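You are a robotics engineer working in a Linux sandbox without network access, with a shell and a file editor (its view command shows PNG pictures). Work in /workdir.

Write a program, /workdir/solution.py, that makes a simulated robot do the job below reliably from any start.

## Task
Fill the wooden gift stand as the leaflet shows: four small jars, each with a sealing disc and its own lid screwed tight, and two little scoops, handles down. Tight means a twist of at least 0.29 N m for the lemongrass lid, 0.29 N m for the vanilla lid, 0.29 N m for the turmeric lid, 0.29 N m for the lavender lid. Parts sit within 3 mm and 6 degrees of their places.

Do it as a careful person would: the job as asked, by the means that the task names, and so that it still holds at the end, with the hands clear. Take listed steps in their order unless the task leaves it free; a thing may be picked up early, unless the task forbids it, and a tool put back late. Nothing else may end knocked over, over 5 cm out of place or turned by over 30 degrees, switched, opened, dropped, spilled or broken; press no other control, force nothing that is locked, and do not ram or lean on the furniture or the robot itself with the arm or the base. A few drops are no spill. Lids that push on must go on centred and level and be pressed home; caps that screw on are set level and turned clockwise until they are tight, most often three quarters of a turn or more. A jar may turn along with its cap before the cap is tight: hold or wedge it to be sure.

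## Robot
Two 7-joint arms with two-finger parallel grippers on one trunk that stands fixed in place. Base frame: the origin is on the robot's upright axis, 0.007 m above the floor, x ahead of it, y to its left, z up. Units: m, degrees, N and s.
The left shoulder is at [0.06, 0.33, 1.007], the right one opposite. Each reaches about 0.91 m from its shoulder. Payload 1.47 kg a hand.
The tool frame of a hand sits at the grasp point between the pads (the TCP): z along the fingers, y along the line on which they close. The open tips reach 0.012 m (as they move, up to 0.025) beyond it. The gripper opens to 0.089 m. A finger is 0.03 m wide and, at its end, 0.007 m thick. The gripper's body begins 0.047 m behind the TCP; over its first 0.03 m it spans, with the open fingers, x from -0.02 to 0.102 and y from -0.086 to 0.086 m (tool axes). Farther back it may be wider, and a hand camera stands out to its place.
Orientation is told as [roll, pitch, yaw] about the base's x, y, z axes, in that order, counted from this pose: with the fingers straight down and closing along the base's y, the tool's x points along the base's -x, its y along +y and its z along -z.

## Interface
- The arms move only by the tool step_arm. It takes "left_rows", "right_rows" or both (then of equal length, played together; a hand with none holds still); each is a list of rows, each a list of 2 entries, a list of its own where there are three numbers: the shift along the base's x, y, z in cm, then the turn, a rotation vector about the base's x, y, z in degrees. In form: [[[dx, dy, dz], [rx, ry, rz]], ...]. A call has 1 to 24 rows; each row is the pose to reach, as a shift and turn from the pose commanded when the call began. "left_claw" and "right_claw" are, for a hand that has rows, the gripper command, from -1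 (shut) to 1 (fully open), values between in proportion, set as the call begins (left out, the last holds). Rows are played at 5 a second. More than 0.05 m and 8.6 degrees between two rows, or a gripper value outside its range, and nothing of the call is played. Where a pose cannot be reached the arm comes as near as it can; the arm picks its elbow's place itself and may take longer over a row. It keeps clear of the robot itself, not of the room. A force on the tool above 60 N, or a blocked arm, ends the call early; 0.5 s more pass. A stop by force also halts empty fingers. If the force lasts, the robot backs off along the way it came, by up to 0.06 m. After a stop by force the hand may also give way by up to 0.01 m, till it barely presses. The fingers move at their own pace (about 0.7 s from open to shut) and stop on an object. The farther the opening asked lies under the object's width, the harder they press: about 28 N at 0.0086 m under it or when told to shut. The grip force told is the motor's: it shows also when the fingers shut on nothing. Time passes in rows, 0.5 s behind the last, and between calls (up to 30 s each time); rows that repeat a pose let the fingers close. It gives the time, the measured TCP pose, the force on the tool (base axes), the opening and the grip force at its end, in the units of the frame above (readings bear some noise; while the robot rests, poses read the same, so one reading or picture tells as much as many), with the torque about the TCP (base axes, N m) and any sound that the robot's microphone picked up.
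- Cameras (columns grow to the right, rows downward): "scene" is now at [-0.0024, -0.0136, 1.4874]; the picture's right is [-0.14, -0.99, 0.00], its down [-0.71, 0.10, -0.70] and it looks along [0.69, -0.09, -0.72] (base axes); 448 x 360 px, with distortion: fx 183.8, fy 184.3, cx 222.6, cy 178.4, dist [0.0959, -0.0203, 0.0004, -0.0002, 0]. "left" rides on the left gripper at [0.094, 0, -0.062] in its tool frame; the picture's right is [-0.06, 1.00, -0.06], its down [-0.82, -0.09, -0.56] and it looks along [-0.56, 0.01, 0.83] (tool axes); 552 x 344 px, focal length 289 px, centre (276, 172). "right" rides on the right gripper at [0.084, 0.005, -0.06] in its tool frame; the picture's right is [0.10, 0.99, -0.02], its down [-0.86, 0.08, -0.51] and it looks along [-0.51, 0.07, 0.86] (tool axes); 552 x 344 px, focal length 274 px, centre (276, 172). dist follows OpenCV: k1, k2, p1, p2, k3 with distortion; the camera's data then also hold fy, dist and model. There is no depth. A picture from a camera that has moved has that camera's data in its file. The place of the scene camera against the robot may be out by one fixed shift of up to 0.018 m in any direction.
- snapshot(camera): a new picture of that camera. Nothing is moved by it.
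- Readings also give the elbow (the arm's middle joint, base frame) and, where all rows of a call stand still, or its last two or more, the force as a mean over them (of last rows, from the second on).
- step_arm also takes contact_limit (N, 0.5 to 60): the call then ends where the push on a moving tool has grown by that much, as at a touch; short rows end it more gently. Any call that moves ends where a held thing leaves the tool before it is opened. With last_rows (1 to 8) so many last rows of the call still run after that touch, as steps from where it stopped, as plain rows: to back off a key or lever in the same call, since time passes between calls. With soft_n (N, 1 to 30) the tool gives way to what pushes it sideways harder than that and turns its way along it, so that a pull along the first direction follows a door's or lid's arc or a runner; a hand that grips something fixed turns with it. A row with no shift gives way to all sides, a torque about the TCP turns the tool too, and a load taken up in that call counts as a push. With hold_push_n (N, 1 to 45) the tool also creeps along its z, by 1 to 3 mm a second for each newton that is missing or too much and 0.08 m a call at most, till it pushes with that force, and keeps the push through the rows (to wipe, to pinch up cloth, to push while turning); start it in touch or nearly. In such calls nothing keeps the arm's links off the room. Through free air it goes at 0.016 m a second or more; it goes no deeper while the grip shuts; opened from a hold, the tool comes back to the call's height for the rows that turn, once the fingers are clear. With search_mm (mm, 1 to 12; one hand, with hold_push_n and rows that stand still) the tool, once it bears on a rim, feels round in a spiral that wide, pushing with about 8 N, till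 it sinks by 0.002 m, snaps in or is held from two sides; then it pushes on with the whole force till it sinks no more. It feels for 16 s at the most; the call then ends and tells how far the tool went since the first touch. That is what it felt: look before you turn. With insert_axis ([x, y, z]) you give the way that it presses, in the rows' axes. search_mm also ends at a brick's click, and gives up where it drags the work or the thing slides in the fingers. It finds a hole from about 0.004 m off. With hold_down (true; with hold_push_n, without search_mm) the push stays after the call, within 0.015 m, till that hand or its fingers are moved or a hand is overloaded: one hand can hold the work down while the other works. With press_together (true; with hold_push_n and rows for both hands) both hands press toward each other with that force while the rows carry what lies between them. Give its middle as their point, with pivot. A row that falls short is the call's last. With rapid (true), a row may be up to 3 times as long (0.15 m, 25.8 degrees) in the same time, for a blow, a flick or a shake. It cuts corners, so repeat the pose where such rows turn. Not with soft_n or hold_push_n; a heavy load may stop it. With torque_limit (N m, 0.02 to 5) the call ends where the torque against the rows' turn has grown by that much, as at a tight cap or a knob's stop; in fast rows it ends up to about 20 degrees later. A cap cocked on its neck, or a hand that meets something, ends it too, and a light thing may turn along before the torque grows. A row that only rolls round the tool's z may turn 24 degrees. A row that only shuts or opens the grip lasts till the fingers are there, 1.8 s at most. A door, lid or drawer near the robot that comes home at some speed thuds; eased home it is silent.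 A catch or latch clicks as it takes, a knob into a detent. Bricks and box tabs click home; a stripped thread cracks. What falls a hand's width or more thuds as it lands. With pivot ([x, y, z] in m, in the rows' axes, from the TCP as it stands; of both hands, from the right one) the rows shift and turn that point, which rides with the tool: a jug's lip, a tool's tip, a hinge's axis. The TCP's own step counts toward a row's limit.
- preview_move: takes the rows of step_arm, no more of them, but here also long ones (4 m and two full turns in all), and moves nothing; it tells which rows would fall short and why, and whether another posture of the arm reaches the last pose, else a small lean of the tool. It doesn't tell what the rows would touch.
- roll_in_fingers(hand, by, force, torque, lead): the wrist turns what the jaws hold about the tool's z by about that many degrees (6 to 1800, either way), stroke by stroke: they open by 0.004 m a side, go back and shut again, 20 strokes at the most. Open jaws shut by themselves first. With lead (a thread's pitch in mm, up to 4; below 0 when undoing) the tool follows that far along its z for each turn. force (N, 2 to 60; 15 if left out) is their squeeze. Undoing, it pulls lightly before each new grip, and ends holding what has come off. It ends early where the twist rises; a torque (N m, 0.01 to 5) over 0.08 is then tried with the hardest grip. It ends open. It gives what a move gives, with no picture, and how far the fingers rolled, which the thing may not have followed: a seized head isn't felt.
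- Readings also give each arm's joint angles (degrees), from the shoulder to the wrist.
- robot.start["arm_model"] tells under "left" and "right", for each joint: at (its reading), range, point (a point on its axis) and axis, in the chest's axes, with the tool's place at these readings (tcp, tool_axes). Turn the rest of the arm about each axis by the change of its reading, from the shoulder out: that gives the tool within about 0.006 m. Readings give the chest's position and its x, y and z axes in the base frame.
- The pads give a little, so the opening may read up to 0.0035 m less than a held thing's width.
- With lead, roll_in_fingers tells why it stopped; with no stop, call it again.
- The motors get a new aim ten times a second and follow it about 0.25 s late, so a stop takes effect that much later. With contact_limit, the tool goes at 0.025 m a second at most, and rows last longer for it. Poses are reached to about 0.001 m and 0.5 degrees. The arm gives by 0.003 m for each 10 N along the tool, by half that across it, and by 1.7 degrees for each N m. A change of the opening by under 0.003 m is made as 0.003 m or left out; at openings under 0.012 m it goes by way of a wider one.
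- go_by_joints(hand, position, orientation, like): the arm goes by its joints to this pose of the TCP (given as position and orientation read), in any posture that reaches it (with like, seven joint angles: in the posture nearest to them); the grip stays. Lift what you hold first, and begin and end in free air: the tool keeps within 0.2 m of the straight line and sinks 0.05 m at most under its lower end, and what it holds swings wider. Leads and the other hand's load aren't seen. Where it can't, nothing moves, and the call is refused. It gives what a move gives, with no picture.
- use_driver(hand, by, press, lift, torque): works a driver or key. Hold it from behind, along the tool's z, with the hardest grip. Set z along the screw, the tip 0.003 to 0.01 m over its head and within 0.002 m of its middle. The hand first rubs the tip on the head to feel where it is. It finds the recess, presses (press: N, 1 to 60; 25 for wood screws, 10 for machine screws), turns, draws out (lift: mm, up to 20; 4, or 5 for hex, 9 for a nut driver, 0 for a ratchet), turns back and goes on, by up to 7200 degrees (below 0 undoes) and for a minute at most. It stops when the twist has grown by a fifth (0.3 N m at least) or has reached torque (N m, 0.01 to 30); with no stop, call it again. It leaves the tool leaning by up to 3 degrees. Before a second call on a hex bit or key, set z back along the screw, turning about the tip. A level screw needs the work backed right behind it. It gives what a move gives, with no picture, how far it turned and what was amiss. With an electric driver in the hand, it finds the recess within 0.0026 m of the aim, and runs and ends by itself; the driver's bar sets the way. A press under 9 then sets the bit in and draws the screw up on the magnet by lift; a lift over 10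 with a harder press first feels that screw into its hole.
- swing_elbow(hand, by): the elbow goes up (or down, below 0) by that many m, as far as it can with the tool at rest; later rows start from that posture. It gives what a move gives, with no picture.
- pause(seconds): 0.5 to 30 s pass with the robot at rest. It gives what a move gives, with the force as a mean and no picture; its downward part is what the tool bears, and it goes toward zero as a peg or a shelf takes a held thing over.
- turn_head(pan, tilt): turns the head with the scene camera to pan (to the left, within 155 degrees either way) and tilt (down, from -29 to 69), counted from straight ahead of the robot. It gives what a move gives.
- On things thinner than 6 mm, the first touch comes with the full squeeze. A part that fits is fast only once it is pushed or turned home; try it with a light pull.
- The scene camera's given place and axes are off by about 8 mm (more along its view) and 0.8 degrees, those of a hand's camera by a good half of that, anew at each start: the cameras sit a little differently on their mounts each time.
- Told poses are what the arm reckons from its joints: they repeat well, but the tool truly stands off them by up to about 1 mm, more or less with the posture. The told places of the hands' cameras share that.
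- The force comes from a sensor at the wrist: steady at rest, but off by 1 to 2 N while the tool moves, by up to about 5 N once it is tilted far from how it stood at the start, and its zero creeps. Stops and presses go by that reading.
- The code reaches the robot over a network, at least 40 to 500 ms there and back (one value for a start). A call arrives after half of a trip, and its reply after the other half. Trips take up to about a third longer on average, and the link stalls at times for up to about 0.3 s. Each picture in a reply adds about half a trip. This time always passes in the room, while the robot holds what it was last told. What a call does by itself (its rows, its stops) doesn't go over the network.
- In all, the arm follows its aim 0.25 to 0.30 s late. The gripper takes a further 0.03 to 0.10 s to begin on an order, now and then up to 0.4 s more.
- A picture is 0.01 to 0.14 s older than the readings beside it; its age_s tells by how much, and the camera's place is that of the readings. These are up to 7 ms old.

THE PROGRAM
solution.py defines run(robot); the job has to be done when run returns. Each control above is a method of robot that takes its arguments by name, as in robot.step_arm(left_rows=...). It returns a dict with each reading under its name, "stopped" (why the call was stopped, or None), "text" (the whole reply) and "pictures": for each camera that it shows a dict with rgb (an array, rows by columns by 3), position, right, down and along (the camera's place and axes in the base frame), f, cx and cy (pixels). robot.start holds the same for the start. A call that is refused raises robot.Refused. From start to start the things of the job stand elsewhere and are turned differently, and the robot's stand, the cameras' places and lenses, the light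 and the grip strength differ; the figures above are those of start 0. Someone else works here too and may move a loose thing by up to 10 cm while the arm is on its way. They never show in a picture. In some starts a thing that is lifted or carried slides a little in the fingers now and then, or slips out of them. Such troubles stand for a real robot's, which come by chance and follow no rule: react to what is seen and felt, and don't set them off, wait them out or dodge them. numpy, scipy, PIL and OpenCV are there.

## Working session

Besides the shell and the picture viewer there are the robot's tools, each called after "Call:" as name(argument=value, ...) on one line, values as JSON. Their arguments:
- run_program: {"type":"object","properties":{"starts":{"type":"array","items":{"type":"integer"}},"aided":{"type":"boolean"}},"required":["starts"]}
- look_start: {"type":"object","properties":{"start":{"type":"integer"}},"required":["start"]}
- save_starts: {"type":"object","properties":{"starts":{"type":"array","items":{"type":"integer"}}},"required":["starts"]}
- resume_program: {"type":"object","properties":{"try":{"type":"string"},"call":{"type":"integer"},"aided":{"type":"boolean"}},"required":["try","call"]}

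Start 0 reads:
clock: 0.0
left_position: [0.382, 0.0868, 1.1867]
left_orientation: [0.0, 0.0, 0.0]
left_contact_force: [0.0, 0.0, 0.0]
left_wrist_torque: [0.0, 0.0, 0.0]
left_grip_width: 0.0887
left_gripper_force: 0.0
left_joint angles: [36.9, -10.0, 0.1, 91.2, 0.0, 98.8, -142.9]
left_elbow: [0.0611, 0.3291, 1.3049]
right_position: [0.3286, -0.2124, 1.2305]
right_orientation: [0.0, 0.0, 0.0]
right_contact_force: [0.0, 0.0, 0.0]
right_wrist_torque: [0.0, 0.0, 0.0]
right_grip_width: 0.0887
right_gripper_force: 0.1
right_joint angles: [68.4, -31.1, -25.3, 96.7, -13.7, 111.3, -138.7]
right_elbow: [0.0399, -0.4411, 1.2821]
chest position: [0.0001, 0.0001, 1.007]
chest axes: [[1.0, 0.0001, 0.0], [-0.0001, 1.0, 0.0], [0.0, 0.0, 1.0]]
head pan, tilt: [-7.8, 45.8]
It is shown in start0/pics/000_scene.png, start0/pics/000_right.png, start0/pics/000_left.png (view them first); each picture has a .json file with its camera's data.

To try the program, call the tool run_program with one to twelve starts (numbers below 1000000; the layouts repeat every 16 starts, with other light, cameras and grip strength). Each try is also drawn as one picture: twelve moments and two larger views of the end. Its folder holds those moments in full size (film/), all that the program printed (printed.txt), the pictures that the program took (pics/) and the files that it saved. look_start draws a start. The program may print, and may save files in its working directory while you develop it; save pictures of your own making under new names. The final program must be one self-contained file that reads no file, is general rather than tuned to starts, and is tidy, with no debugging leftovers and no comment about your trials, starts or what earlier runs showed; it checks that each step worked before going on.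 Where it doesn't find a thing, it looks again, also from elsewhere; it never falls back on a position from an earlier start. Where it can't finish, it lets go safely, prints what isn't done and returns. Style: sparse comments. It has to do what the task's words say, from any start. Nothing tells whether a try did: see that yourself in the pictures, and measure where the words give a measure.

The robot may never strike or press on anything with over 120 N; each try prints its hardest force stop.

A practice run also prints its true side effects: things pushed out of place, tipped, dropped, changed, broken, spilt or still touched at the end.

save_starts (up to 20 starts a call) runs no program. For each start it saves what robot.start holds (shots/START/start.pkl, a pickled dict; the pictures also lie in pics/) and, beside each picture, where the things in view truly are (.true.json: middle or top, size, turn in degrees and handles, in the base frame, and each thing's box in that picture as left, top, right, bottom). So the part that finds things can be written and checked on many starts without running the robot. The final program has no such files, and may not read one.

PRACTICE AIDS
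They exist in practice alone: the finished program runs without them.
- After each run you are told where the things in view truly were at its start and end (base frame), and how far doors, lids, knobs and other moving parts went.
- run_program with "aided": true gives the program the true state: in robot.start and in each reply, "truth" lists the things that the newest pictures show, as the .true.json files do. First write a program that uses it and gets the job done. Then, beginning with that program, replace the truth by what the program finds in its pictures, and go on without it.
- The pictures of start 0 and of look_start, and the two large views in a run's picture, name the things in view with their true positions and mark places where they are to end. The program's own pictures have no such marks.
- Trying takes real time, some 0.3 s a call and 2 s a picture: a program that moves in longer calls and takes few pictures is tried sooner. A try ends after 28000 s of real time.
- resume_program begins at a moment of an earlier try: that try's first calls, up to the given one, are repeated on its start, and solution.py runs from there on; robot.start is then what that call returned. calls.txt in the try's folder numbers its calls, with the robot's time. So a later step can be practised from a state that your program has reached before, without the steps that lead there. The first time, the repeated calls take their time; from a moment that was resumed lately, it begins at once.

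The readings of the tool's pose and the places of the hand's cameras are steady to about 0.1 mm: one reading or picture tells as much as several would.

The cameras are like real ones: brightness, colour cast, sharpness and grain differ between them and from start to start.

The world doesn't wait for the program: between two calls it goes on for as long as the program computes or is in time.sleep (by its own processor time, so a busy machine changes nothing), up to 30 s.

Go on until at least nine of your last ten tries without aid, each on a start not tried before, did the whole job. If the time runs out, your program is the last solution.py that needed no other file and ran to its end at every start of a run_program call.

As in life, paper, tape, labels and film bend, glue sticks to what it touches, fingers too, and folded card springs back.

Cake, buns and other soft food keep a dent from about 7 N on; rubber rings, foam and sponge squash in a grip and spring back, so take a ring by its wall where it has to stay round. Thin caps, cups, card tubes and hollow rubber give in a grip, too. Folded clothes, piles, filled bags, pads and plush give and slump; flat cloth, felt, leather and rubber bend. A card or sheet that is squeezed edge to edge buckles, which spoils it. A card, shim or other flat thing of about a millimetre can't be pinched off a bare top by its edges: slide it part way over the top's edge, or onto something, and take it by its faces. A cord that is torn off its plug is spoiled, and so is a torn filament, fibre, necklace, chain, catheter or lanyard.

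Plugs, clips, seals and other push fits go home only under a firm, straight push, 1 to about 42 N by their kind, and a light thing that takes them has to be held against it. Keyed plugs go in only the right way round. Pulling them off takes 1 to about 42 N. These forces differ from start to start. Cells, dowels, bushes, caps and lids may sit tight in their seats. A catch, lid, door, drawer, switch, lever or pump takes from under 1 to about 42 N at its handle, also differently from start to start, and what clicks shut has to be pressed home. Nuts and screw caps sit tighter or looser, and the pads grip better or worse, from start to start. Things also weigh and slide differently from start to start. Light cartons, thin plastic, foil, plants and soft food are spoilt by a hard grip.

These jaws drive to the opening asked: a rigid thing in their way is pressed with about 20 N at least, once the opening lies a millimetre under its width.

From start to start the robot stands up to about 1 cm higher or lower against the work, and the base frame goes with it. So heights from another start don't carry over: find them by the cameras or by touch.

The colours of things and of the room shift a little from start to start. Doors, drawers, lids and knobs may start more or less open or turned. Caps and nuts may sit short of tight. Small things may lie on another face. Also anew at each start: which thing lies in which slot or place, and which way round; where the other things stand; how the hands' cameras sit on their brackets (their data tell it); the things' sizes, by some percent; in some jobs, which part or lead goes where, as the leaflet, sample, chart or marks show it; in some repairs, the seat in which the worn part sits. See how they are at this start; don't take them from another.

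```bash
cd /workdir; ls -laR . | head -50; cat start0/pics/*.json; nproc; free -g; python3 -c "import cv2,scipy,numpy;print(cv2.__version__,scipy.__version__,numpy.__version__)"
```

```text
.:
total 16
drwxr-xr-x  4 agent agent 4096 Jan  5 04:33 .
drwxr-xr-x 22 root  root  4096 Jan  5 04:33 ..
drwxr-xr-x  2 agent agent 4096 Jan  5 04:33 pics
drwxr-xr-x  3 agent agent 4096 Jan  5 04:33 start0

./pics:
total 8
drwxr-xr-x 2 agent agent 4096 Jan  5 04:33 .
drwxr-xr-x 4 agent agent 4096 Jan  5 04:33 ..

./start0:
total 12
drwxr-xr-x 3 agent agent 4096 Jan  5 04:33 .
drwxr-xr-x 4 agent agent 4096 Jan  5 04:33 ..
drwxr-xr-x 2 agent agent 4096 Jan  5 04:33 pics

./start0/pics:
total 864
drwxr-xr-x 2 agent agent   4096 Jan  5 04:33 .
drwxr-xr-x 3 agent agent   4096 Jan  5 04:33 ..
-rw-r--r-- 1 agent agent    197 Jan  1  1970 000_left.json
-rw-r--r-- 1 agent agent 300410 Jan  1  1970 000_left.png
-rw-r--r-- 1 agent agent    198 Jan  1  1970 000_right.json
-rw-r--r-- 1 agent agent 280663 Jan  1  1970 000_right.png
-rw-r--r-- 1 agent agent    279 Jan  1  1970 000_scene.json
-rw-r--r-- 1 agent agent 277956 Jan  1  1970 000_scene.png
{"position": [0.2886, 0.0877, 1.2497], "right": [0.0658, 0.9961, 0.0586], "down": [0.8252, -0.0873, 0.5581], "along": [0.561, 0.0116, -0.8277], "f": 289.4, "cx": 276.0, "cy": 172.0, "age_s": 0.109}{"position": [0.2448, -0.2078, 1.2886], "right": [-0.0985, 0.9949, 0.021], "down": [0.8572, 0.0741, 0.5095], "along": [0.5054, 0.0682, -0.8602], "f": 274.4, "cx": 276.0, "cy": 172.0, "age_s": 0.099}{"position": [-0.0024, -0.0136, 1.4874], "right": [-0.1352, -0.9908, 0.0], "down": [-0.7106, 0.097, -0.6969], "along": [0.6905, -0.0942, -0.7172], "f": 183.8, "cx": 222.6, "cy": 178.4, "fy": 184.3, "dist": [0.0959, -0.0203, 0.0004, -0.0002, 0], "model": "radial", "age_s":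 0.125}2
               total        used        free      shared  buff/cache   available
Mem:               3           0           3           0           0           3
Swap:              0           0           0
4.12.0 1.16.1 2.3.5
```

View /workdir/start0/pics/000_scene.png

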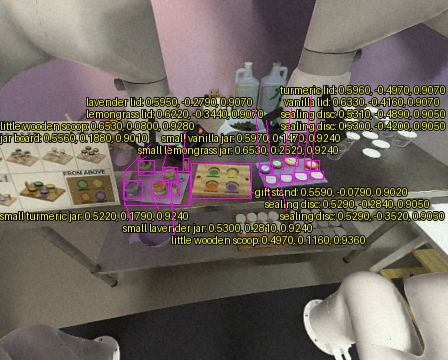

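View /workdir/start0/pics/000_right.png

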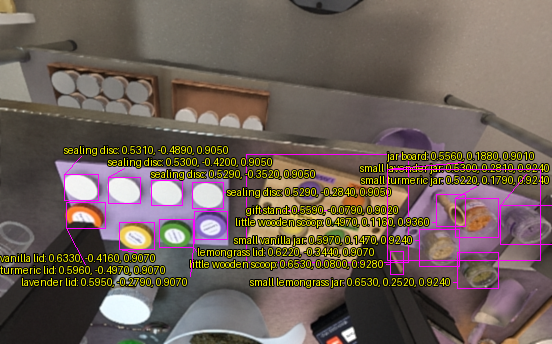

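View /workdir/start0/pics/000_left.png

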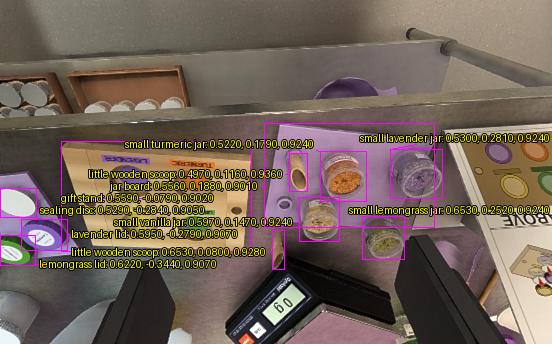

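Call:
save_starts(starts=[0,1,2,3,4,5,6,7,8,9,10,11,12,13,14,15])

```text
shots/0: start.pkl, pics/000_scene.true.json, pics/000_right.true.json, pics/000_left.true.json
shots/1: start.pkl, pics/000_scene.true.json, pics/000_right.true.json, pics/000_left.true.json
shots/2: start.pkl, pics/000_scene.true.json, pics/000_right.true.json, pics/000_left.true.json
shots/3: start.pkl, pics/000_scene.true.json, pics/000_right.true.json, pics/000_left.true.json
shots/4: start.pkl, pics/000_scene.true.json, pics/000_right.true.json, pics/000_left.true.json
shots/5: start.pkl, pics/000_scene.true.json, pics/000_right.true.json, pics/000_left.true.json
shots/6: start.pkl, pics/000_scene.true.json, pics/000_right.true.json, pics/000_left.true.json
shots/7: start.pkl, pics/000_scene.true.json, pics/000_right.true.json, pics/000_left.true.json
shots/8: start.pkl, pics/000_scene.true.json, pics/000_right.true.json, pics/000_left.true.json
shots/9: start.pkl, pics/000_scene.true.json, pics/000_right.true.json, pics/000_left.true.json
shots/10: start.pkl, pics/000_scene.true.json, pics/000_right.true.json, pics/000_left.true.json
shots/11: start.pkl, pics/000_scene.true.json, pics/000_right.true.json, pics/000_left.true.json
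shots/12: start.pkl, pics/000_scene.true.json, pics/000_right.true.json, pics/000_left.true.json
shots/13: start.pkl, pics/000_scene.true.json, pics/000_right.true.json, pics/000_left.true.json
shots/14: start.pkl, pics/000_scene.true.json, pics/000_right.true.json, pics/000_left.true.json
shots/15: start.pkl, pics/000_scene.true.json, pics/000_right.true.json, pics/000_left.true.json
```

```bash
cd /workdir; ls -R shots/0; for f in shots/0/pics/*.true.json; do echo $f; cat $f; echo; done | cut -c1-5000
```

```text
shots/0:
pics
start.pkl

shots/0/pics:
000_left.json
000_left.png
000_left.true.json
000_right.json
000_right.png
000_right.true.json
000_scene.json
000_scene.png
000_scene.true.json
shots/0/pics/000_left.true.json
{"time_s": 0.0, "things": [{"name": "gift stand", "centre": [0.559, -0.079, 0.902], "size": [0.24, 0.18, 0.018], "yaw": -101.0, "tilt": 0, "foot_top_z": [0.893, 0.911], "box": [61, 141, 251, 251]}, {"name": "small lemongrass jar", "centre": [0.653, 0.252, 0.924], "size": [0.054, 0.054, 0.046], "yaw": 29.0, "tilt": 0, "foot_top_z": [0.901, 0.947], "box": [362, 216, 404, 259]}, {"name": "sealing disc", "centre": [0.529, -0.284, 0.905], "size": [0.05, 0.05, 0.009], "yaw": -179.0, "tilt": 0, "foot_top_z": [0.9, 0.91], "box": [0, 188, 36, 217]}, {"name": "small vanilla jar", "centre": [0.597, 0.147, 0.924], "size": [0.054, 0.054, 0.046], "yaw": -115.0, "tilt": 0, "foot_top_z": [0.901, 0.947], "box": [299, 197, 339, 241]}, {"name": "sealing disc", "centre": [0.529, -0.352, 0.905], "size": [0.05, 0.05, 0.009], "yaw": -179.0, "tilt": 0, "foot_top_z": [0.9, 0.91]}, {"name": "small turmeric jar", "centre": [0.522, 0.179, 0.924], "size": [0.054, 0.054, 0.046], "yaw": -84.0, "tilt": 0, "foot_top_z": [0.901, 0.947], "box": [320, 151, 366, 201]}, {"name": "sealing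 disc", "centre": [0.53, -0.42, 0.905], "size": [0.05, 0.05, 0.009], "yaw": -179.0, "tilt": 0, "foot_top_z": [0.9, 0.91]}, {"name": "small lavender jar", "centre": [0.53, 0.281, 0.924], "size": [0.054, 0.054, 0.046], "yaw": 40.0, "tilt": 0, "foot_top_z": [0.901, 0.947], "box": [390, 149, 442, 198]}, {"name": "sealing disc", "centre": [0.531, -0.489, 0.905], "size": [0.05, 0.05, 0.009], "yaw": -179.0, "tilt": 0, "foot_top_z": [0.9, 0.91]}, {"name": "little wooden scoop", "centre": [0.497, 0.116, 0.936], "size": [0.019, 0.019, 0.07], "yaw": -65.0, "tilt": 0, "foot_top_z": [0.901, 0.971], "box": [289, 153, 307, 191]}, {"name": "little wooden scoop", "centre": [0.653, 0.08, 0.928], "size": [0.019, 0.019, 0.07], "yaw": -167.0, "tilt": 0, "foot_top_z": [0.893, 0.963], "box": [272, 230, 284, 269]}, {"name": "lemongrass lid", "centre": [0.622, -0.344, 0.907], "size": [0.057, 0.057, 0.013], "yaw": 14.0, "tilt": 0, "foot_top_z": [0.9, 0.913], "box": [0, 235, 35, 265]}, {"name": "vanilla lid", "centre": [0.633, -0.416, 0.907], "size": [0.057, 0.057, 0.013], "yaw": 44.0, "tilt": 0, "foot_top_z": [0.9, 0.913]}, {"name": "turmeric lid", "centre": [0.596, -0.497, 0.907], "size": [0.057, 0.057, 0.013], "yaw": 14.0, "tilt": 0, "foot_top_z": [0.9, 0.913]}, {"name": "lavender lid", "centre": [0.595, -0.279, 0.907], "size": [0.057, 0.057, 0.013], "yaw": -58.0, "tilt": 0, "foot_top_z": [0.9, 0.913], "box": [21, 219, 67, 250]}, {"name": "jar board", "centre": [0.556, 0.188, 0.901], "size": [0.22, 0.17, 0.016], "yaw": -103.0, "tilt": 0, "foot_top_z": [0.893, 0.909], "box": [264, 123, 434, 227]}]}
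shots/0/pics/000_right.true.json
{"time_s": 0.0, "things": [{"name": "gift stand", "centre": [0.559, -0.079, 0.902], "size": [0.24, 0.18, 0.018], "yaw": -101.0, "tilt": 0, "foot_top_z": [0.893, 0.911], "box": [246, 154, 408, 262]}, {"name": "small lemongrass jar", "centre": [0.653, 0.252, 0.924], "size": [0.054, 0.054, 0.046], "yaw": 29.0, "tilt": 0, "foot_top_z": [0.901, 0.947], "box": [457, 252, 498, 288]}, {"name": "sealing disc", "centre": [0.529, -0.284, 0.905], "size": [0.05, 0.05, 0.009], "yaw": -179.0, "tilt": 0, "foot_top_z": [0.9, 0.91], "box": [192, 182, 223, 208]}, {"name": "small vanilla jar", "centre": [0.597, 0.147, 0.924], "size": [0.054, 0.054, 0.046], "yaw": -115.0, "tilt": 0, "foot_top_z": [0.901, 0.947], "box": [419, 229, 459, 266]}, {"name": "sealing disc", "centre": [0.529, -0.352, 0.905], "size": [0.05, 0.05, 0.009], "yaw": -179.0, "tilt": 0, "foot_top_z": [0.9, 0.91], "box": [151, 180, 182, 205]}, {"name": "small turmeric jar", "centre": [0.522, 0.179, 0.924], "size": [0.054, 0.054, 0.046], "yaw": -84.0, "tilt": 0, "foot_top_z": [0.901, 0.947], "box": [455, 198, 498, 237]}, {"name": "sealing disc", "centre": [0.53, -0.42, 0.905], "size": [0.05, 0.05, 0.009], "yaw": -179.0, "tilt": 0, "foot_top_z": [0.9, 0.91], "box": [108, 177, 140, 203]}, {"name": "small lavender jar", "centre": [0.53, 0.281, 0.924], "size": [0.054, 0.054, 0.046], "yaw": 40.0, "tilt": 0, "foot_top_z": [0.901, 0.947], "box": [500, 205, 552, 244]}, {"name": "sealing disc", "centre": [0.531, -0.489, 0.905], "size": [0.05, 0.05, 0.009], "yaw": -179.0, "tilt": 0, "foot_top_z": [0.9, 0.91], "box": [64, 174, 98, 200]}, {"name": "little wooden scoop", "centre": [0.497, 0.116, 0.936], "size": [0.019, 0.019, 0.07], "yaw": -65.0, "tilt": 0, "foot_top_z": [0.901, 0.971], "box": [436, 194, 465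, 226]}, {"name": "little wooden scoop", "centre": [0.653, 0.08, 0.928], "size": [0.019, 0.019, 0.07], "yaw": -167.0, "tilt": 0, "foot_top_z": [0.893, 0.963], "box": [390, 251, 403, 274]}, {"name": "lemongrass lid", "centre": [0.622, -0.344, 0.907], "size": [0.057, 0.057, 0.013], "yaw": 14.0, "tilt": 0, "foot_top_z": [0.9, 0.913], "box": [159, 219, 193, 247]}, {"name": "vanilla lid", "centre": [0.633, -0.416, 0.907], "size": [0.057, 0.057, 0.013], "yaw": 44.0, "tilt": 0, "foot_top_z": [0.9, 0.913], "box": [119, 222, 154, 249]}, {"name": "turmeric lid", "centre": [0.596, -0.497, 0.907], "size": [0.057, 0.057, 0.013], "yaw": 14.0, "tilt": 0, "foot_top_z": [0.9, 0.913], "box": [66, 202, 105, 228]}, {"name": "lavender lid", "centre": [0.595, -0.279, 0.907], "size": [0.057, 0.057, 0.013], "yaw": -58.0, "tilt": 0, "foot_top_z": [0.9, 0.913], "box": [194, 211, 227, 239]}, {"name": "jar board", "centre": [0.556, 0.188, 0.901], "size": [0.22, 0.17, 0.016], "yaw": -103.0, "tilt": 0, "foot_top_z": [0.893, 0.909], "box": [387, 169, 540, 260]}]}
shots/0/pics/000_scene.true.json
{"time_s": 0.0, "things": [{"name": "gift stand", "centre": [0.559, -0.079, 0.902], "size": [0.24, 0.18, 0.018], "yaw": -101.0, "tilt": 0, "foot_top_z": [0.893, 0.911], "box": [191, 163, 251, 198]}, {"name": "small lemongrass jar", "centre": [0.653, 0.252, 0.924], "size": [0.054, 0.054, 0.046], "yaw": 29.0, "tilt": 0, "foot_top_z": [0.901, 0.947], "box": [138, 160, 154, 175]}, {"name": "sealing disc", "centre": [0.529, -0.284, 0.905], "size": [0.05, 0.05, 0.009], "yaw": -179.0, "tilt": 0, "foot_top_z": [0.9, 0.91], "box": [265, 175, 276, 184]}, {"name": "small vanilla jar", "centre": [0.597, 0.147, 0.924], "size": [0.054, 0.054, 0.046], "yaw": -115.0, "tilt": 0, "foot_top_z": [0.901, 0.947], "box": [162, 167,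 177, 182]}, {"name": "sealing disc", "centre": [0.529, -0.352, 0.905], "size": [0.05, 0.05, 0.009], "yaw": -179.0, "tilt": 0, "foot_top_z": [0.9, 0.91], "box": [280, 174, 292, 182]}, {"name": "small turmeric jar", "centre": [0.522, 0.179, 0.924], "size": [0.054, 0.054, 0.046], "yaw": -84.0, "tilt": 0, "foot_top_z": [0.901, 0.947], "box": [151, 180, 168, 196]}, {"name": "sealing disc", "centre": [0.53, -0.42, 0.905], "size": [0.05, 0.05, 0.009], "yaw": -179.0, "tilt": 0, "foot_top_z": [0.9, 0.91], "box": [294, 172, 307, 181]}, {"name": "small lavender jar", "centre": [0.53, 0.281, 0.924], "size": [0.054, 0.054, 0.046], "yaw": 40.0, "tilt": 0, "foot_top_z": [0.901, 0.947], "box": [123, 180, 142, 198]}, {"name": "sealing disc", "centre": [0.531, -0.489, 0.905], "size": [0.05, 0.05, 0.009], "yaw": -179.0, "tilt": 0, "foot_top_z": [0.9, 0.91], "box": [310, 171, 323, 179]}, {"name": "little wooden scoop", "centre": [0.497, 0.116, 0.936], "size": [0.019, 0.019, 0.07], "yaw": -65.0, "tilt": 0, "foot_top_z": [0.901, 0.971], "box": [171, 181, 178, 195]}, {"name": "little wooden scoop", "centre": [0.653, 0.08, 0.928], "size": [0.019, 0.019, 0.07], "yaw": -167.0, "tilt": 0, "foot_top_z": [0.893, 0.963], "box": [183, 158, 188, 171]}, {"name": "lemongrass lid", "centre": [0.622, -0.344, 0.907], "size": [0.057, 0.057, 0.013], "yaw": 14.0, "tilt": 0, "foot_top_z": [0.9, 0.913], "box": [270, 159, 283, 169]}, {"name": "vanilla lid", "centre": [0.633, -0.416, 0.907], "size": [0.057, 0.057, 0.013], "yaw": 44.0, "tilt": 0, "foot_top_z": [0.9, 0.913], "box": [284, 157, 298, 166]}, {"name": "turmeric lid", "centre": [0.596, -0.497, 0.907], "size": [0.057, 0.057, 0.013], "yaw": 14.0, "tilt": 0, "foot_top_z": [0.9, 0.913], "box": [304, 160, 319, 170]}, {"name": "lavender lid", "centre": [0.595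, -0.279, 0.907], "size": [0.057, 0.057, 0.013], "yaw": -58.0, "tilt": 0, "foot_top_z": [0.9, 0.913], "box": [259, 164, 272, 175]}, {"name": "jar board", "centre": [0.556, 0.188, 0.901], "size": [0.22, 0.17, 0.016], "yaw": -103.0, "tilt": 0, "foot_top_z": [0.893, 0.909], "box": [124, 171, 190, 205]}]}
```

```bash
cd /workdir; mkdir -p tmp; cat > tmp/a.py <<'E'
import pickle,json,numpy as np,cv2
s=pickle.load(open('shots/0/start.pkl','rb'))
for k,v in s.items():
    if k!='pictures': print(k,':',v)
print({c:{k:(v if k!='rgb' else v.shape) for k,v in p.items()} for c,p in s['pictures'].items()})
for i in range(16):
    t=json.load(open(f'shots/{i}/pics/000_scene.true.json'))['things']
    s=pickle.load(open(f'shots/{i}/start.pkl','rb'))
    print('---',i,s['left_position'],s['right_position'],s['head pan, tilt'])
    for x in t: print('  ',x['name'][-14:],x['centre'],x['size'],x['yaw'],x['tilt'],x['foot_top_z'], {k:v for k,v in x.items() if k not in('name','centre','size','yaw','tilt','foot_top_z','box')} or '') if i<4 or x['name'] in('gift stand','jar board') else None
ims=[cv2.imread(f'shots/{i}/pics/000_scene.png') for i in range(16)]
cv2.imwrite('tmp/scenes.png',np.vstack([np.hstack(ims[r*4:r*4+4]) for r in range(4)]))
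cv2.imwrite('tmp/s0.png',cv2.resize(ims[0][100:260,0:400],None,fx=4,fy=4,interpolation=cv2.INTER_CUBIC))
cv2.imwrite('tmp/l0.png',cv2.resize(cv2.imread('shots/0/pics/000_left.png')[::-1,::-1],None,fx=3,fy=3,interpolation=cv2.INTER_CUBIC))
E
python3 tmp/a.py
```

```text
stopped : None
text : clock: 0.0
left_position: [0.382, 0.0868, 1.1867]
left_orientation: [0.0, 0.0, 0.0]
left_contact_force: [0.0, 0.0, 0.0]
left_wrist_torque: [0.0, 0.0, 0.0]
left_grip_width: 0.0887
left_gripper_force: 0.0
left_joint angles: [36.9, -10.0, 0.1, 91.2, 0.0, 98.8, -142.9]
left_elbow: [0.0611, 0.3291, 1.3049]
right_position: [0.3286, -0.2124, 1.2305]
right_orientation: [0.0, 0.0, 0.0]
right_contact_force: [0.0, 0.0, 0.0]
right_wrist_torque: [0.0, 0.0, 0.0]
right_grip_width: 0.0887
right_gripper_force: 0.1
right_joint angles: [68.4, -31.1, -25.3, 96.7, -13.7, 111.3, -138.7]
right_elbow: [0.0399, -0.4411, 1.2821]
chest position: [0.0001, 0.0001, 1.007]
chest axes: [[1.0, 0.0001, 0.0], [-0.0001, 1.0, 0.0], [0.0, 0.0, 1.0]]
head pan, tilt: [-7.8, 45.8]
clock : 0.0
left_position : [0.382, 0.0868, 1.1867]
left_orientation : [0.0, 0.0, 0.0]
left_contact_force : [0.0, 0.0, 0.0]
left_wrist_torque : [0.0, 0.0, 0.0]
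left_grip_width : 0.0887
left_gripper_force : 0.0
left_joint angles : [36.9, -10.0, 0.1, 91.2, 0.0, 98.8, -142.9]
left_elbow : [0.0611, 0.3291, 1.3049]
right_position : [0.3286, -0.2124, 1.2305]
right_orientation : [0.0, 0.0, 0.0]
right_contact_force : [0.0, 0.0, 0.0]
right_wrist_torque : [0.0, 0.0, 0.0]
right_grip_width : 0.0887
right_gripper_force : 0.1
right_joint angles : [68.4, -31.1, -25.3, 96.7, -13.7, 111.3, -138.7]
right_elbow : [0.0399, -0.4411, 1.2821]
chest position : [0.0001, 0.0001, 1.007]
chest axes : [[1.0, 0.0001, 0.0], [-0.0001, 1.0, 0.0], [0.0, 0.0, 1.0]]
head pan, tilt : [-7.8, 45.8]
arm_model : {'left': {'at': [36.92, -10.01, 0.13, 91.24, 0.03, 98.77, -142.93], 'range': [[-175.0, 175.0], [-116.0, 118.0], [-175.0, 175.0], [-3.0, 181.0], [-175.0, 175.0], [-95.0, 178.0], [-175.0, 175.0]], 'point': [[0.06, 0.33, 0.0], [0.06, 0.33, 0.0], [0.0193, 0.3606, 0.2885], [0.0605, 0.3294, 0.2977], [0.3213, 0.1326, 0.4265], [0.3213, 0.1326, 0.4265], [0.3819, 0.0868, 0.3295]], 'axis': [[0.0, 0.0, -1.0], [0.6007, 0.7995, 0.0], [0.139, -0.1044, -0.9848], [0.6024, 0.7982, 0.0004], [-0.7888, 0.5954, -0.1524], [0.6025, 0.7981, -0.0001], [0.0001, 0.0, 1.0]], 'slides': [False, False, False, False, False, False, False], 'tcp': [0.3819, 0.0868, 0.1797], 'tool_axes': [[-1.0, -0.0004, 0.0001], [-0.0004, 1.0, -0.0001], [-0.0001, 0.0, -1.0]]}, 'right': {'at': [68.38, -31.09, -25.27, 96.72, -13.73, 111.32, -138.73], 'range': [[-175.0, 175.0], [-116.0, 118.0], [-175.0, 175.0], [-3.0, 181.0], [-175.0, 175.0], [-95.0, 178.0], [-175.0, 175.0]], 'point': [[0.06, -0.33, 0.0], [0.06, -0.33, 0.0], [0.0043, -0.4707, 0.2509], [0.0401, -0.4411, 0.2754], [0.2713, -0.2624, 0.4701], [0.2713, -0.2624, 0.4701], [0.3284, -0.2123, 0.3731]], 'axis': [[0.0, 0.0, 1.0], [-0.9297, 0.3684, 0.0], [-0.1903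, -0.4801, 0.8563], [-0.706, 0.673, 0.2205], [0.6998, 0.6149, 0.3637], [-0.6599, 0.7514, -0.0007], [0.0005, -0.0005, -1.0]], 'slides': [False, False, False, False, False, False, False], 'tcp': [0.3285, -0.2124, 0.2233], 'tool_axes': [[-1.0, -0.0004, -0.0005], [-0.0004, 1.0, -0.0005], [0.0005, -0.0005, -1.0]]}}
{'scene': {'position': array([-0.0024, -0.0136,  1.4874]), 'right': array([-0.1352, -0.9908,  0.    ]), 'down': array([-0.7106,  0.097 , -0.6969]), 'along': array([ 0.6905, -0.0942, -0.7172]), 'f': 183.8, 'cx': 222.6, 'cy': 178.4, 'fy': 184.3, 'dist': array([ 0.0959, -0.0203,  0.0004, -0.0002,  0.    ]), 'model': 'radial', 'age_s': 0.125, 'rgb': (360, 448, 3)}, 'right': {'position': array([ 0.2448, -0.2078,  1.2886]), 'right': array([-0.0985,  0.9949,  0.021 ]), 'down': array([0.8572, 0.0741, 0.5095]), 'along': array([ 0.5054,  0.0682, -0.8602]), 'f': 274.4, 'cx': 276.0, 'cy': 172.0, 'age_s': 0.099, 'rgb': (344, 552, 3)}, 'left': {'position': array([0.2886, 0.0877, 1.2497]), 'right': array([0.0658, 0.9961, 0.0586]), 'down': array([ 0.8252, -0.0873,  0.5581]), 'along': array([ 0.561 ,  0.0116, -0.8277]), 'f': 289.4, 'cx': 276.0, 'cy': 172.0, 'age_s': 0.109, 'rgb': (344, 552, 3)}}
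--- 0 [0.382, 0.0868, 1.1867] [0.3286, -0.2124, 1.2305] [-7.8, 45.8]
   gift stand [0.559, -0.079, 0.902] [0.24, 0.18, 0.018] -101.0 0 [0.893, 0.911] 
   lemongrass jar [0.653, 0.252, 0.924] [0.054, 0.054, 0.046] 29.0 0 [0.901, 0.947] 
   sealing disc [0.529, -0.284, 0.905] [0.05, 0.05, 0.009] -179.0 0 [0.9, 0.91] 
   ll vanilla jar [0.597, 0.147, 0.924] [0.054, 0.054, 0.046] -115.0 0 [0.901, 0.947] 
   sealing disc [0.529, -0.352, 0.905] [0.05, 0.05, 0.009] -179.0 0 [0.9, 0.91] 
   l turmeric jar [0.522, 0.179, 0.924] [0.054, 0.054, 0.046] -84.0 0 [0.901, 0.947] 
   sealing disc [0.53, -0.42, 0.905] [0.05, 0.05, 0.009] -179.0 0 [0.9, 0.91] 
   l lavender jar [0.53, 0.281, 0.924] [0.054, 0.054, 0.046] 40.0 0 [0.901, 0.947] 
   sealing disc [0.531, -0.489, 0.905] [0.05, 0.05, 0.009] -179.0 0 [0.9, 0.91] 
   e wooden scoop [0.497, 0.116, 0.936] [0.019, 0.019, 0.07] -65.0 0 [0.901, 0.971] 
   e wooden scoop [0.653, 0.08, 0.928] [0.019, 0.019, 0.07] -167.0 0 [0.893, 0.963] 
   lemongrass lid [0.622, -0.344, 0.907] [0.057, 0.057, 0.013] 14.0 0 [0.9, 0.913] 
   vanilla lid [0.633, -0.416, 0.907] [0.057, 0.057, 0.013] 44.0 0 [0.9, 0.913] 
   turmeric lid [0.596, -0.497, 0.907] [0.057, 0.057, 0.013] 14.0 0 [0.9, 0.913] 
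   lavender lid [0.595, -0.279, 0.907] [0.057, 0.057, 0.013] -58.0 0 [0.9, 0.913] 
   jar board [0.556, 0.188, 0.901] [0.22, 0.17, 0.016] -103.0 0 [0.893, 0.909] 
--- 1 [0.3796, 0.0958, 1.1848] [0.3232, -0.6315, 1.1417] [-6.0, 46.7]
   gift stand [0.578, -0.015, 0.904] [0.24, 0.18, 0.018] -89.0 0 [0.895, 0.913] 
   lemongrass jar [0.525, 0.297, 0.926] [0.054, 0.054, 0.046] 99.0 0 [0.903, 0.949] 
   sealing disc [0.51, -0.236, 0.907] [0.05, 0.05, 0.009] -166.0 0 [0.903, 0.912] 
   ll vanilla jar [0.6, 0.32, 0.926] [0.054, 0.054, 0.046] -64.0 0 [0.903, 0.949] 
   sealing disc [0.528, -0.309, 0.907] [0.05, 0.05, 0.009] -166.0 0 [0.903, 0.912] 
   l turmeric jar [0.479, 0.232, 0.926] [0.054, 0.054, 0.046] -94.0 0 [0.903, 0.949] 
   sealing disc [0.547, -0.383, 0.907] [0.05, 0.05, 0.009] -166.0 0 [0.903, 0.912] 
   l lavender jar [0.577, 0.211, 0.926] [0.054, 0.054, 0.046] 103.0 0 [0.903, 0.949] 
   sealing disc [0.566, -0.456, 0.907] [0.05, 0.05, 0.009] -166.0 0 [0.903, 0.912] 
   e wooden scoop [0.495, 0.168, 0.938] [0.019, 0.019, 0.07] 117.0 0 [0.903, 0.973] 
   e wooden scoop [0.599, 0.151, 0.938] [0.019, 0.019, 0.07] 133.0 0 [0.903, 0.973] 
   lemongrass lid [0.579, -0.207, 0.909] [0.057, 0.057, 0.013] 110.0 0 [0.903, 0.916] 
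   vanilla lid [0.646, -0.43, 0.909] [0.057, 0.057, 0.013] -60.0 0 [0.903, 0.916] 
   turmeric lid [0.619, -0.364, 0.909] [0.057, 0.057, 0.013] 110.0 0 [0.903, 0.916] 
   lavender lid [0.609, -0.278, 0.909] [0.057, 0.057, 0.013] 52.0 0 [0.903, 0.916] 
   jar board [0.554, 0.232, 0.903] [0.22, 0.17, 0.016] -88.0 0 [0.895, 0.911] 
--- 2 [0.3902, -0.0344, 1.1147] [0.4255, -0.4103, 1.1782] [-14.3, 45.5]
   gift stand [0.581, -0.164, 0.905] [0.24, 0.18, 0.018] -97.0 0 [0.896, 0.914] 
   lemongrass jar [0.531, 0.15, 0.927] [0.054, 0.054, 0.046] -144.0 0 [0.904, 0.95] 
   sealing disc [0.524, -0.35, 0.909] [0.05, 0.05, 0.009] 160.0 0 [0.904, 0.913] 
   ll vanilla jar [0.518, 0.054, 0.927] [0.054, 0.054, 0.046] 129.0 0 [0.904, 0.95] 
   sealing disc [0.499, -0.418, 0.909] [0.05, 0.05, 0.009] 160.0 0 [0.904, 0.913] 
   l turmeric jar [0.651, 0.159, 0.927] [0.054, 0.054, 0.046] -92.0 0 [0.904, 0.95] 
   sealing disc [0.475, -0.485, 0.909] [0.05, 0.05, 0.009] 160.0 0 [0.904, 0.913] 
   l lavender jar [0.603, 0.081, 0.927] [0.054, 0.054, 0.046] 175.0 0 [0.904, 0.95] 
   sealing disc [0.451, -0.552, 0.909] [0.05, 0.05, 0.009] 160.0 0 [0.904, 0.913] 
   e wooden scoop [0.587, -0.012, 0.939] [0.019, 0.019, 0.07] 2.0 0 [0.904, 0.974] 
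   e wooden scoop [0.62, -0.013, 0.939] [0.019, 0.019, 0.07] -109.0 0 [0.904, 0.974] 
   lemongrass lid [0.554, -0.504, 0.911] [0.057, 0.057, 0.013] 13.0 0 [0.904, 0.917] 
   vanilla lid [0.516, -0.576, 0.911] [0.057, 0.057, 0.013] 65.0 0 [0.904, 0.917] 
   turmeric lid [0.597, -0.448, 0.911] [0.057, 0.057, 0.013] 167.0 0 [0.904, 0.917] 
   lavender lid [0.597, -0.373, 0.911] [0.057, 0.057, 0.013] 138.0 0 [0.904, 0.917] 
   lid board [0.527, -0.466, 0.9] [0.286, 0.17, 0.009] -110.0 0 [0.896, 0.904] 
--- 3 [0.3692, 0.1308, 1.2307] [0.3598, -0.5954, 1.1675] [4.9, 41.8]
   gift stand [0.652, 0.076, 0.9] [0.24, 0.18, 0.018] -87.0 0 [0.891, 0.909] 
   lemongrass jar [0.718, 0.336, 0.922] [0.054, 0.054, 0.046] 19.0 0 [0.899, 0.945] 
   sealing disc [0.595, -0.131, 0.903] [0.05, 0.05, 0.009] -176.0 0 [0.898, 0.907] 
   ll vanilla jar [0.602, 0.322, 0.922] [0.054, 0.054, 0.046] -45.0 0 [0.899, 0.945] 
   sealing disc [0.599, -0.201, 0.903] [0.05, 0.05, 0.009] -176.0 0 [0.898, 0.907] 
   l turmeric jar [0.75, 0.407, 0.922] [0.054, 0.054, 0.046] 142.0 0 [0.899, 0.945] 
   sealing disc [0.604, -0.272, 0.903] [0.05, 0.05, 0.009] -176.0 0 [0.898, 0.907] 
   l lavender jar [0.637, 0.404, 0.922] [0.054, 0.054, 0.046] 108.0 0 [0.899, 0.945] 
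   sealing disc [0.609, -0.342, 0.903] [0.05, 0.05, 0.009] -176.0 0 [0.898, 0.907] 
   e wooden scoop [0.688, 0.239, 0.934] [0.019, 0.019, 0.07] -86.0 0 [0.899, 0.969] 
   e wooden scoop [0.761, 0.253, 0.926] [0.019, 0.019, 0.07] 82.0 0 [0.891, 0.961] 
   lemongrass lid [0.673, -0.125, 0.905] [0.057, 0.057, 0.013] -169.0 0 [0.898, 0.911] 
   vanilla lid [0.7, -0.339, 0.905] [0.057, 0.057, 0.013] -100.0 0 [0.898, 0.911] 
   turmeric lid [0.69, -0.268, 0.905] [0.057, 0.057, 0.013] -96.0 0 [0.898, 0.911] 
   lavender lid [0.671, -0.195, 0.905] [0.057, 0.057, 0.013] -79.0 0 [0.898, 0.911] 
--- 4 [0.3279, 0.6268, 1.1579] [0.4668, -0.6476, 1.1558] [-1.6, 41.0]
   gift stand [0.677, 0.101, 0.901] [0.24, 0.18, 0.018] -88.0 0 [0.892, 0.91] 
--- 5 [0.3927, 0.5541, 1.1477] [0.3067, -0.6455, 1.1525] [-5.0, 34.0]
   gift stand [0.624, -0.044, 0.907] [0.24, 0.18, 0.018] -88.0 0 [0.898, 0.916] 
--- 6 [0.3511, 0.1744, 1.2512] [0.4717, -0.6416, 1.1711] [9.3, 38.6]
   gift stand [0.653, 0.075, 0.916] [0.24, 0.18, 0.018] -82.0 0 [0.907, 0.925] 
--- 7 [0.3202, -0.0078, 1.2372] [0.25, -0.6823, 1.1996] [-15.5, 42.2]
   gift stand [0.601, -0.16, 0.912] [0.24, 0.18, 0.018] -87.0 0 [0.903, 0.921] 
--- 8 [0.3263, 0.2154, 1.2014] [0.3769, -0.1057, 1.1859] [3.4, 47.2]
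   gift stand [0.55, 0.069, 0.902] [0.24, 0.18, 0.018] -86.0 0 [0.893, 0.911] 
--- 9 [0.3515, 0.1727, 1.1641] [0.3598, -0.1541, 1.1722] [1.6, 47.6]
   gift stand [0.511, 0.03, 0.905] [0.24, 0.18, 0.018] -87.0 0 [0.896, 0.914] 
   jar board [0.528, 0.284, 0.904] [0.22, 0.17, 0.016] -88.0 0 [0.896, 0.912] 
--- 10 [0.4014, 0.5389, 1.171] [0.2925, -0.6562, 1.1708] [-6.8, 32.0]
   gift stand [0.667, -0.141, 0.906] [0.24, 0.18, 0.018] -95.0 0 [0.897, 0.915] 
--- 11 [0.396, 0.5482, 1.161] [0.3011, -0.6497, 1.1452] [-10.0, 50.7]
   gift stand [0.594, -0.083, 0.913] [0.24, 0.18, 0.018] -99.0 0 [0.904, 0.922] 
--- 12 [0.3396, 0.1948, 1.2385] [0.3649, -0.5895, 1.1982] [5.2, 48.0]
   gift stand [0.687, 0.054, 0.903] [0.24, 0.18, 0.018] -92.0 0 [0.894, 0.912] 
--- 13 [0.3837, 0.0791, 1.1765] [0.3362, -0.1999, 1.2354] [-8.3, 46.8]
   gift stand [0.534, -0.079, 0.902] [0.24, 0.18, 0.018] -93.0 0 [0.893, 0.911] 
   jar board [0.546, 0.18, 0.901] [0.22, 0.17, 0.016] -90.0 0 [0.893, 0.909] 
--- 14 [0.3583, 0.1584, 1.2121] [0.3636, -0.1464, 1.2169] [3.8, 43.1]
   gift stand [0.612, 0.03, 0.91] [0.24, 0.18, 0.018] -92.0 0 [0.901, 0.919] 
   jar board [0.612, 0.288, 0.909] [0.22, 0.17, 0.016] -88.0 0 [0.901, 0.917] 
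--- 15 [0.3786, 0.0992, 1.1724] [0.2817, -0.664, 1.1836] [-10.8, 42.4]
   gift stand [0.574, -0.1, 0.915] [0.24, 0.18, 0.018] -89.0 0 [0.906, 0.924] 
   jar board [0.561, 0.163, 0.914] [0.22, 0.17, 0.016] -87.0 0 [0.906, 0.922] 
```

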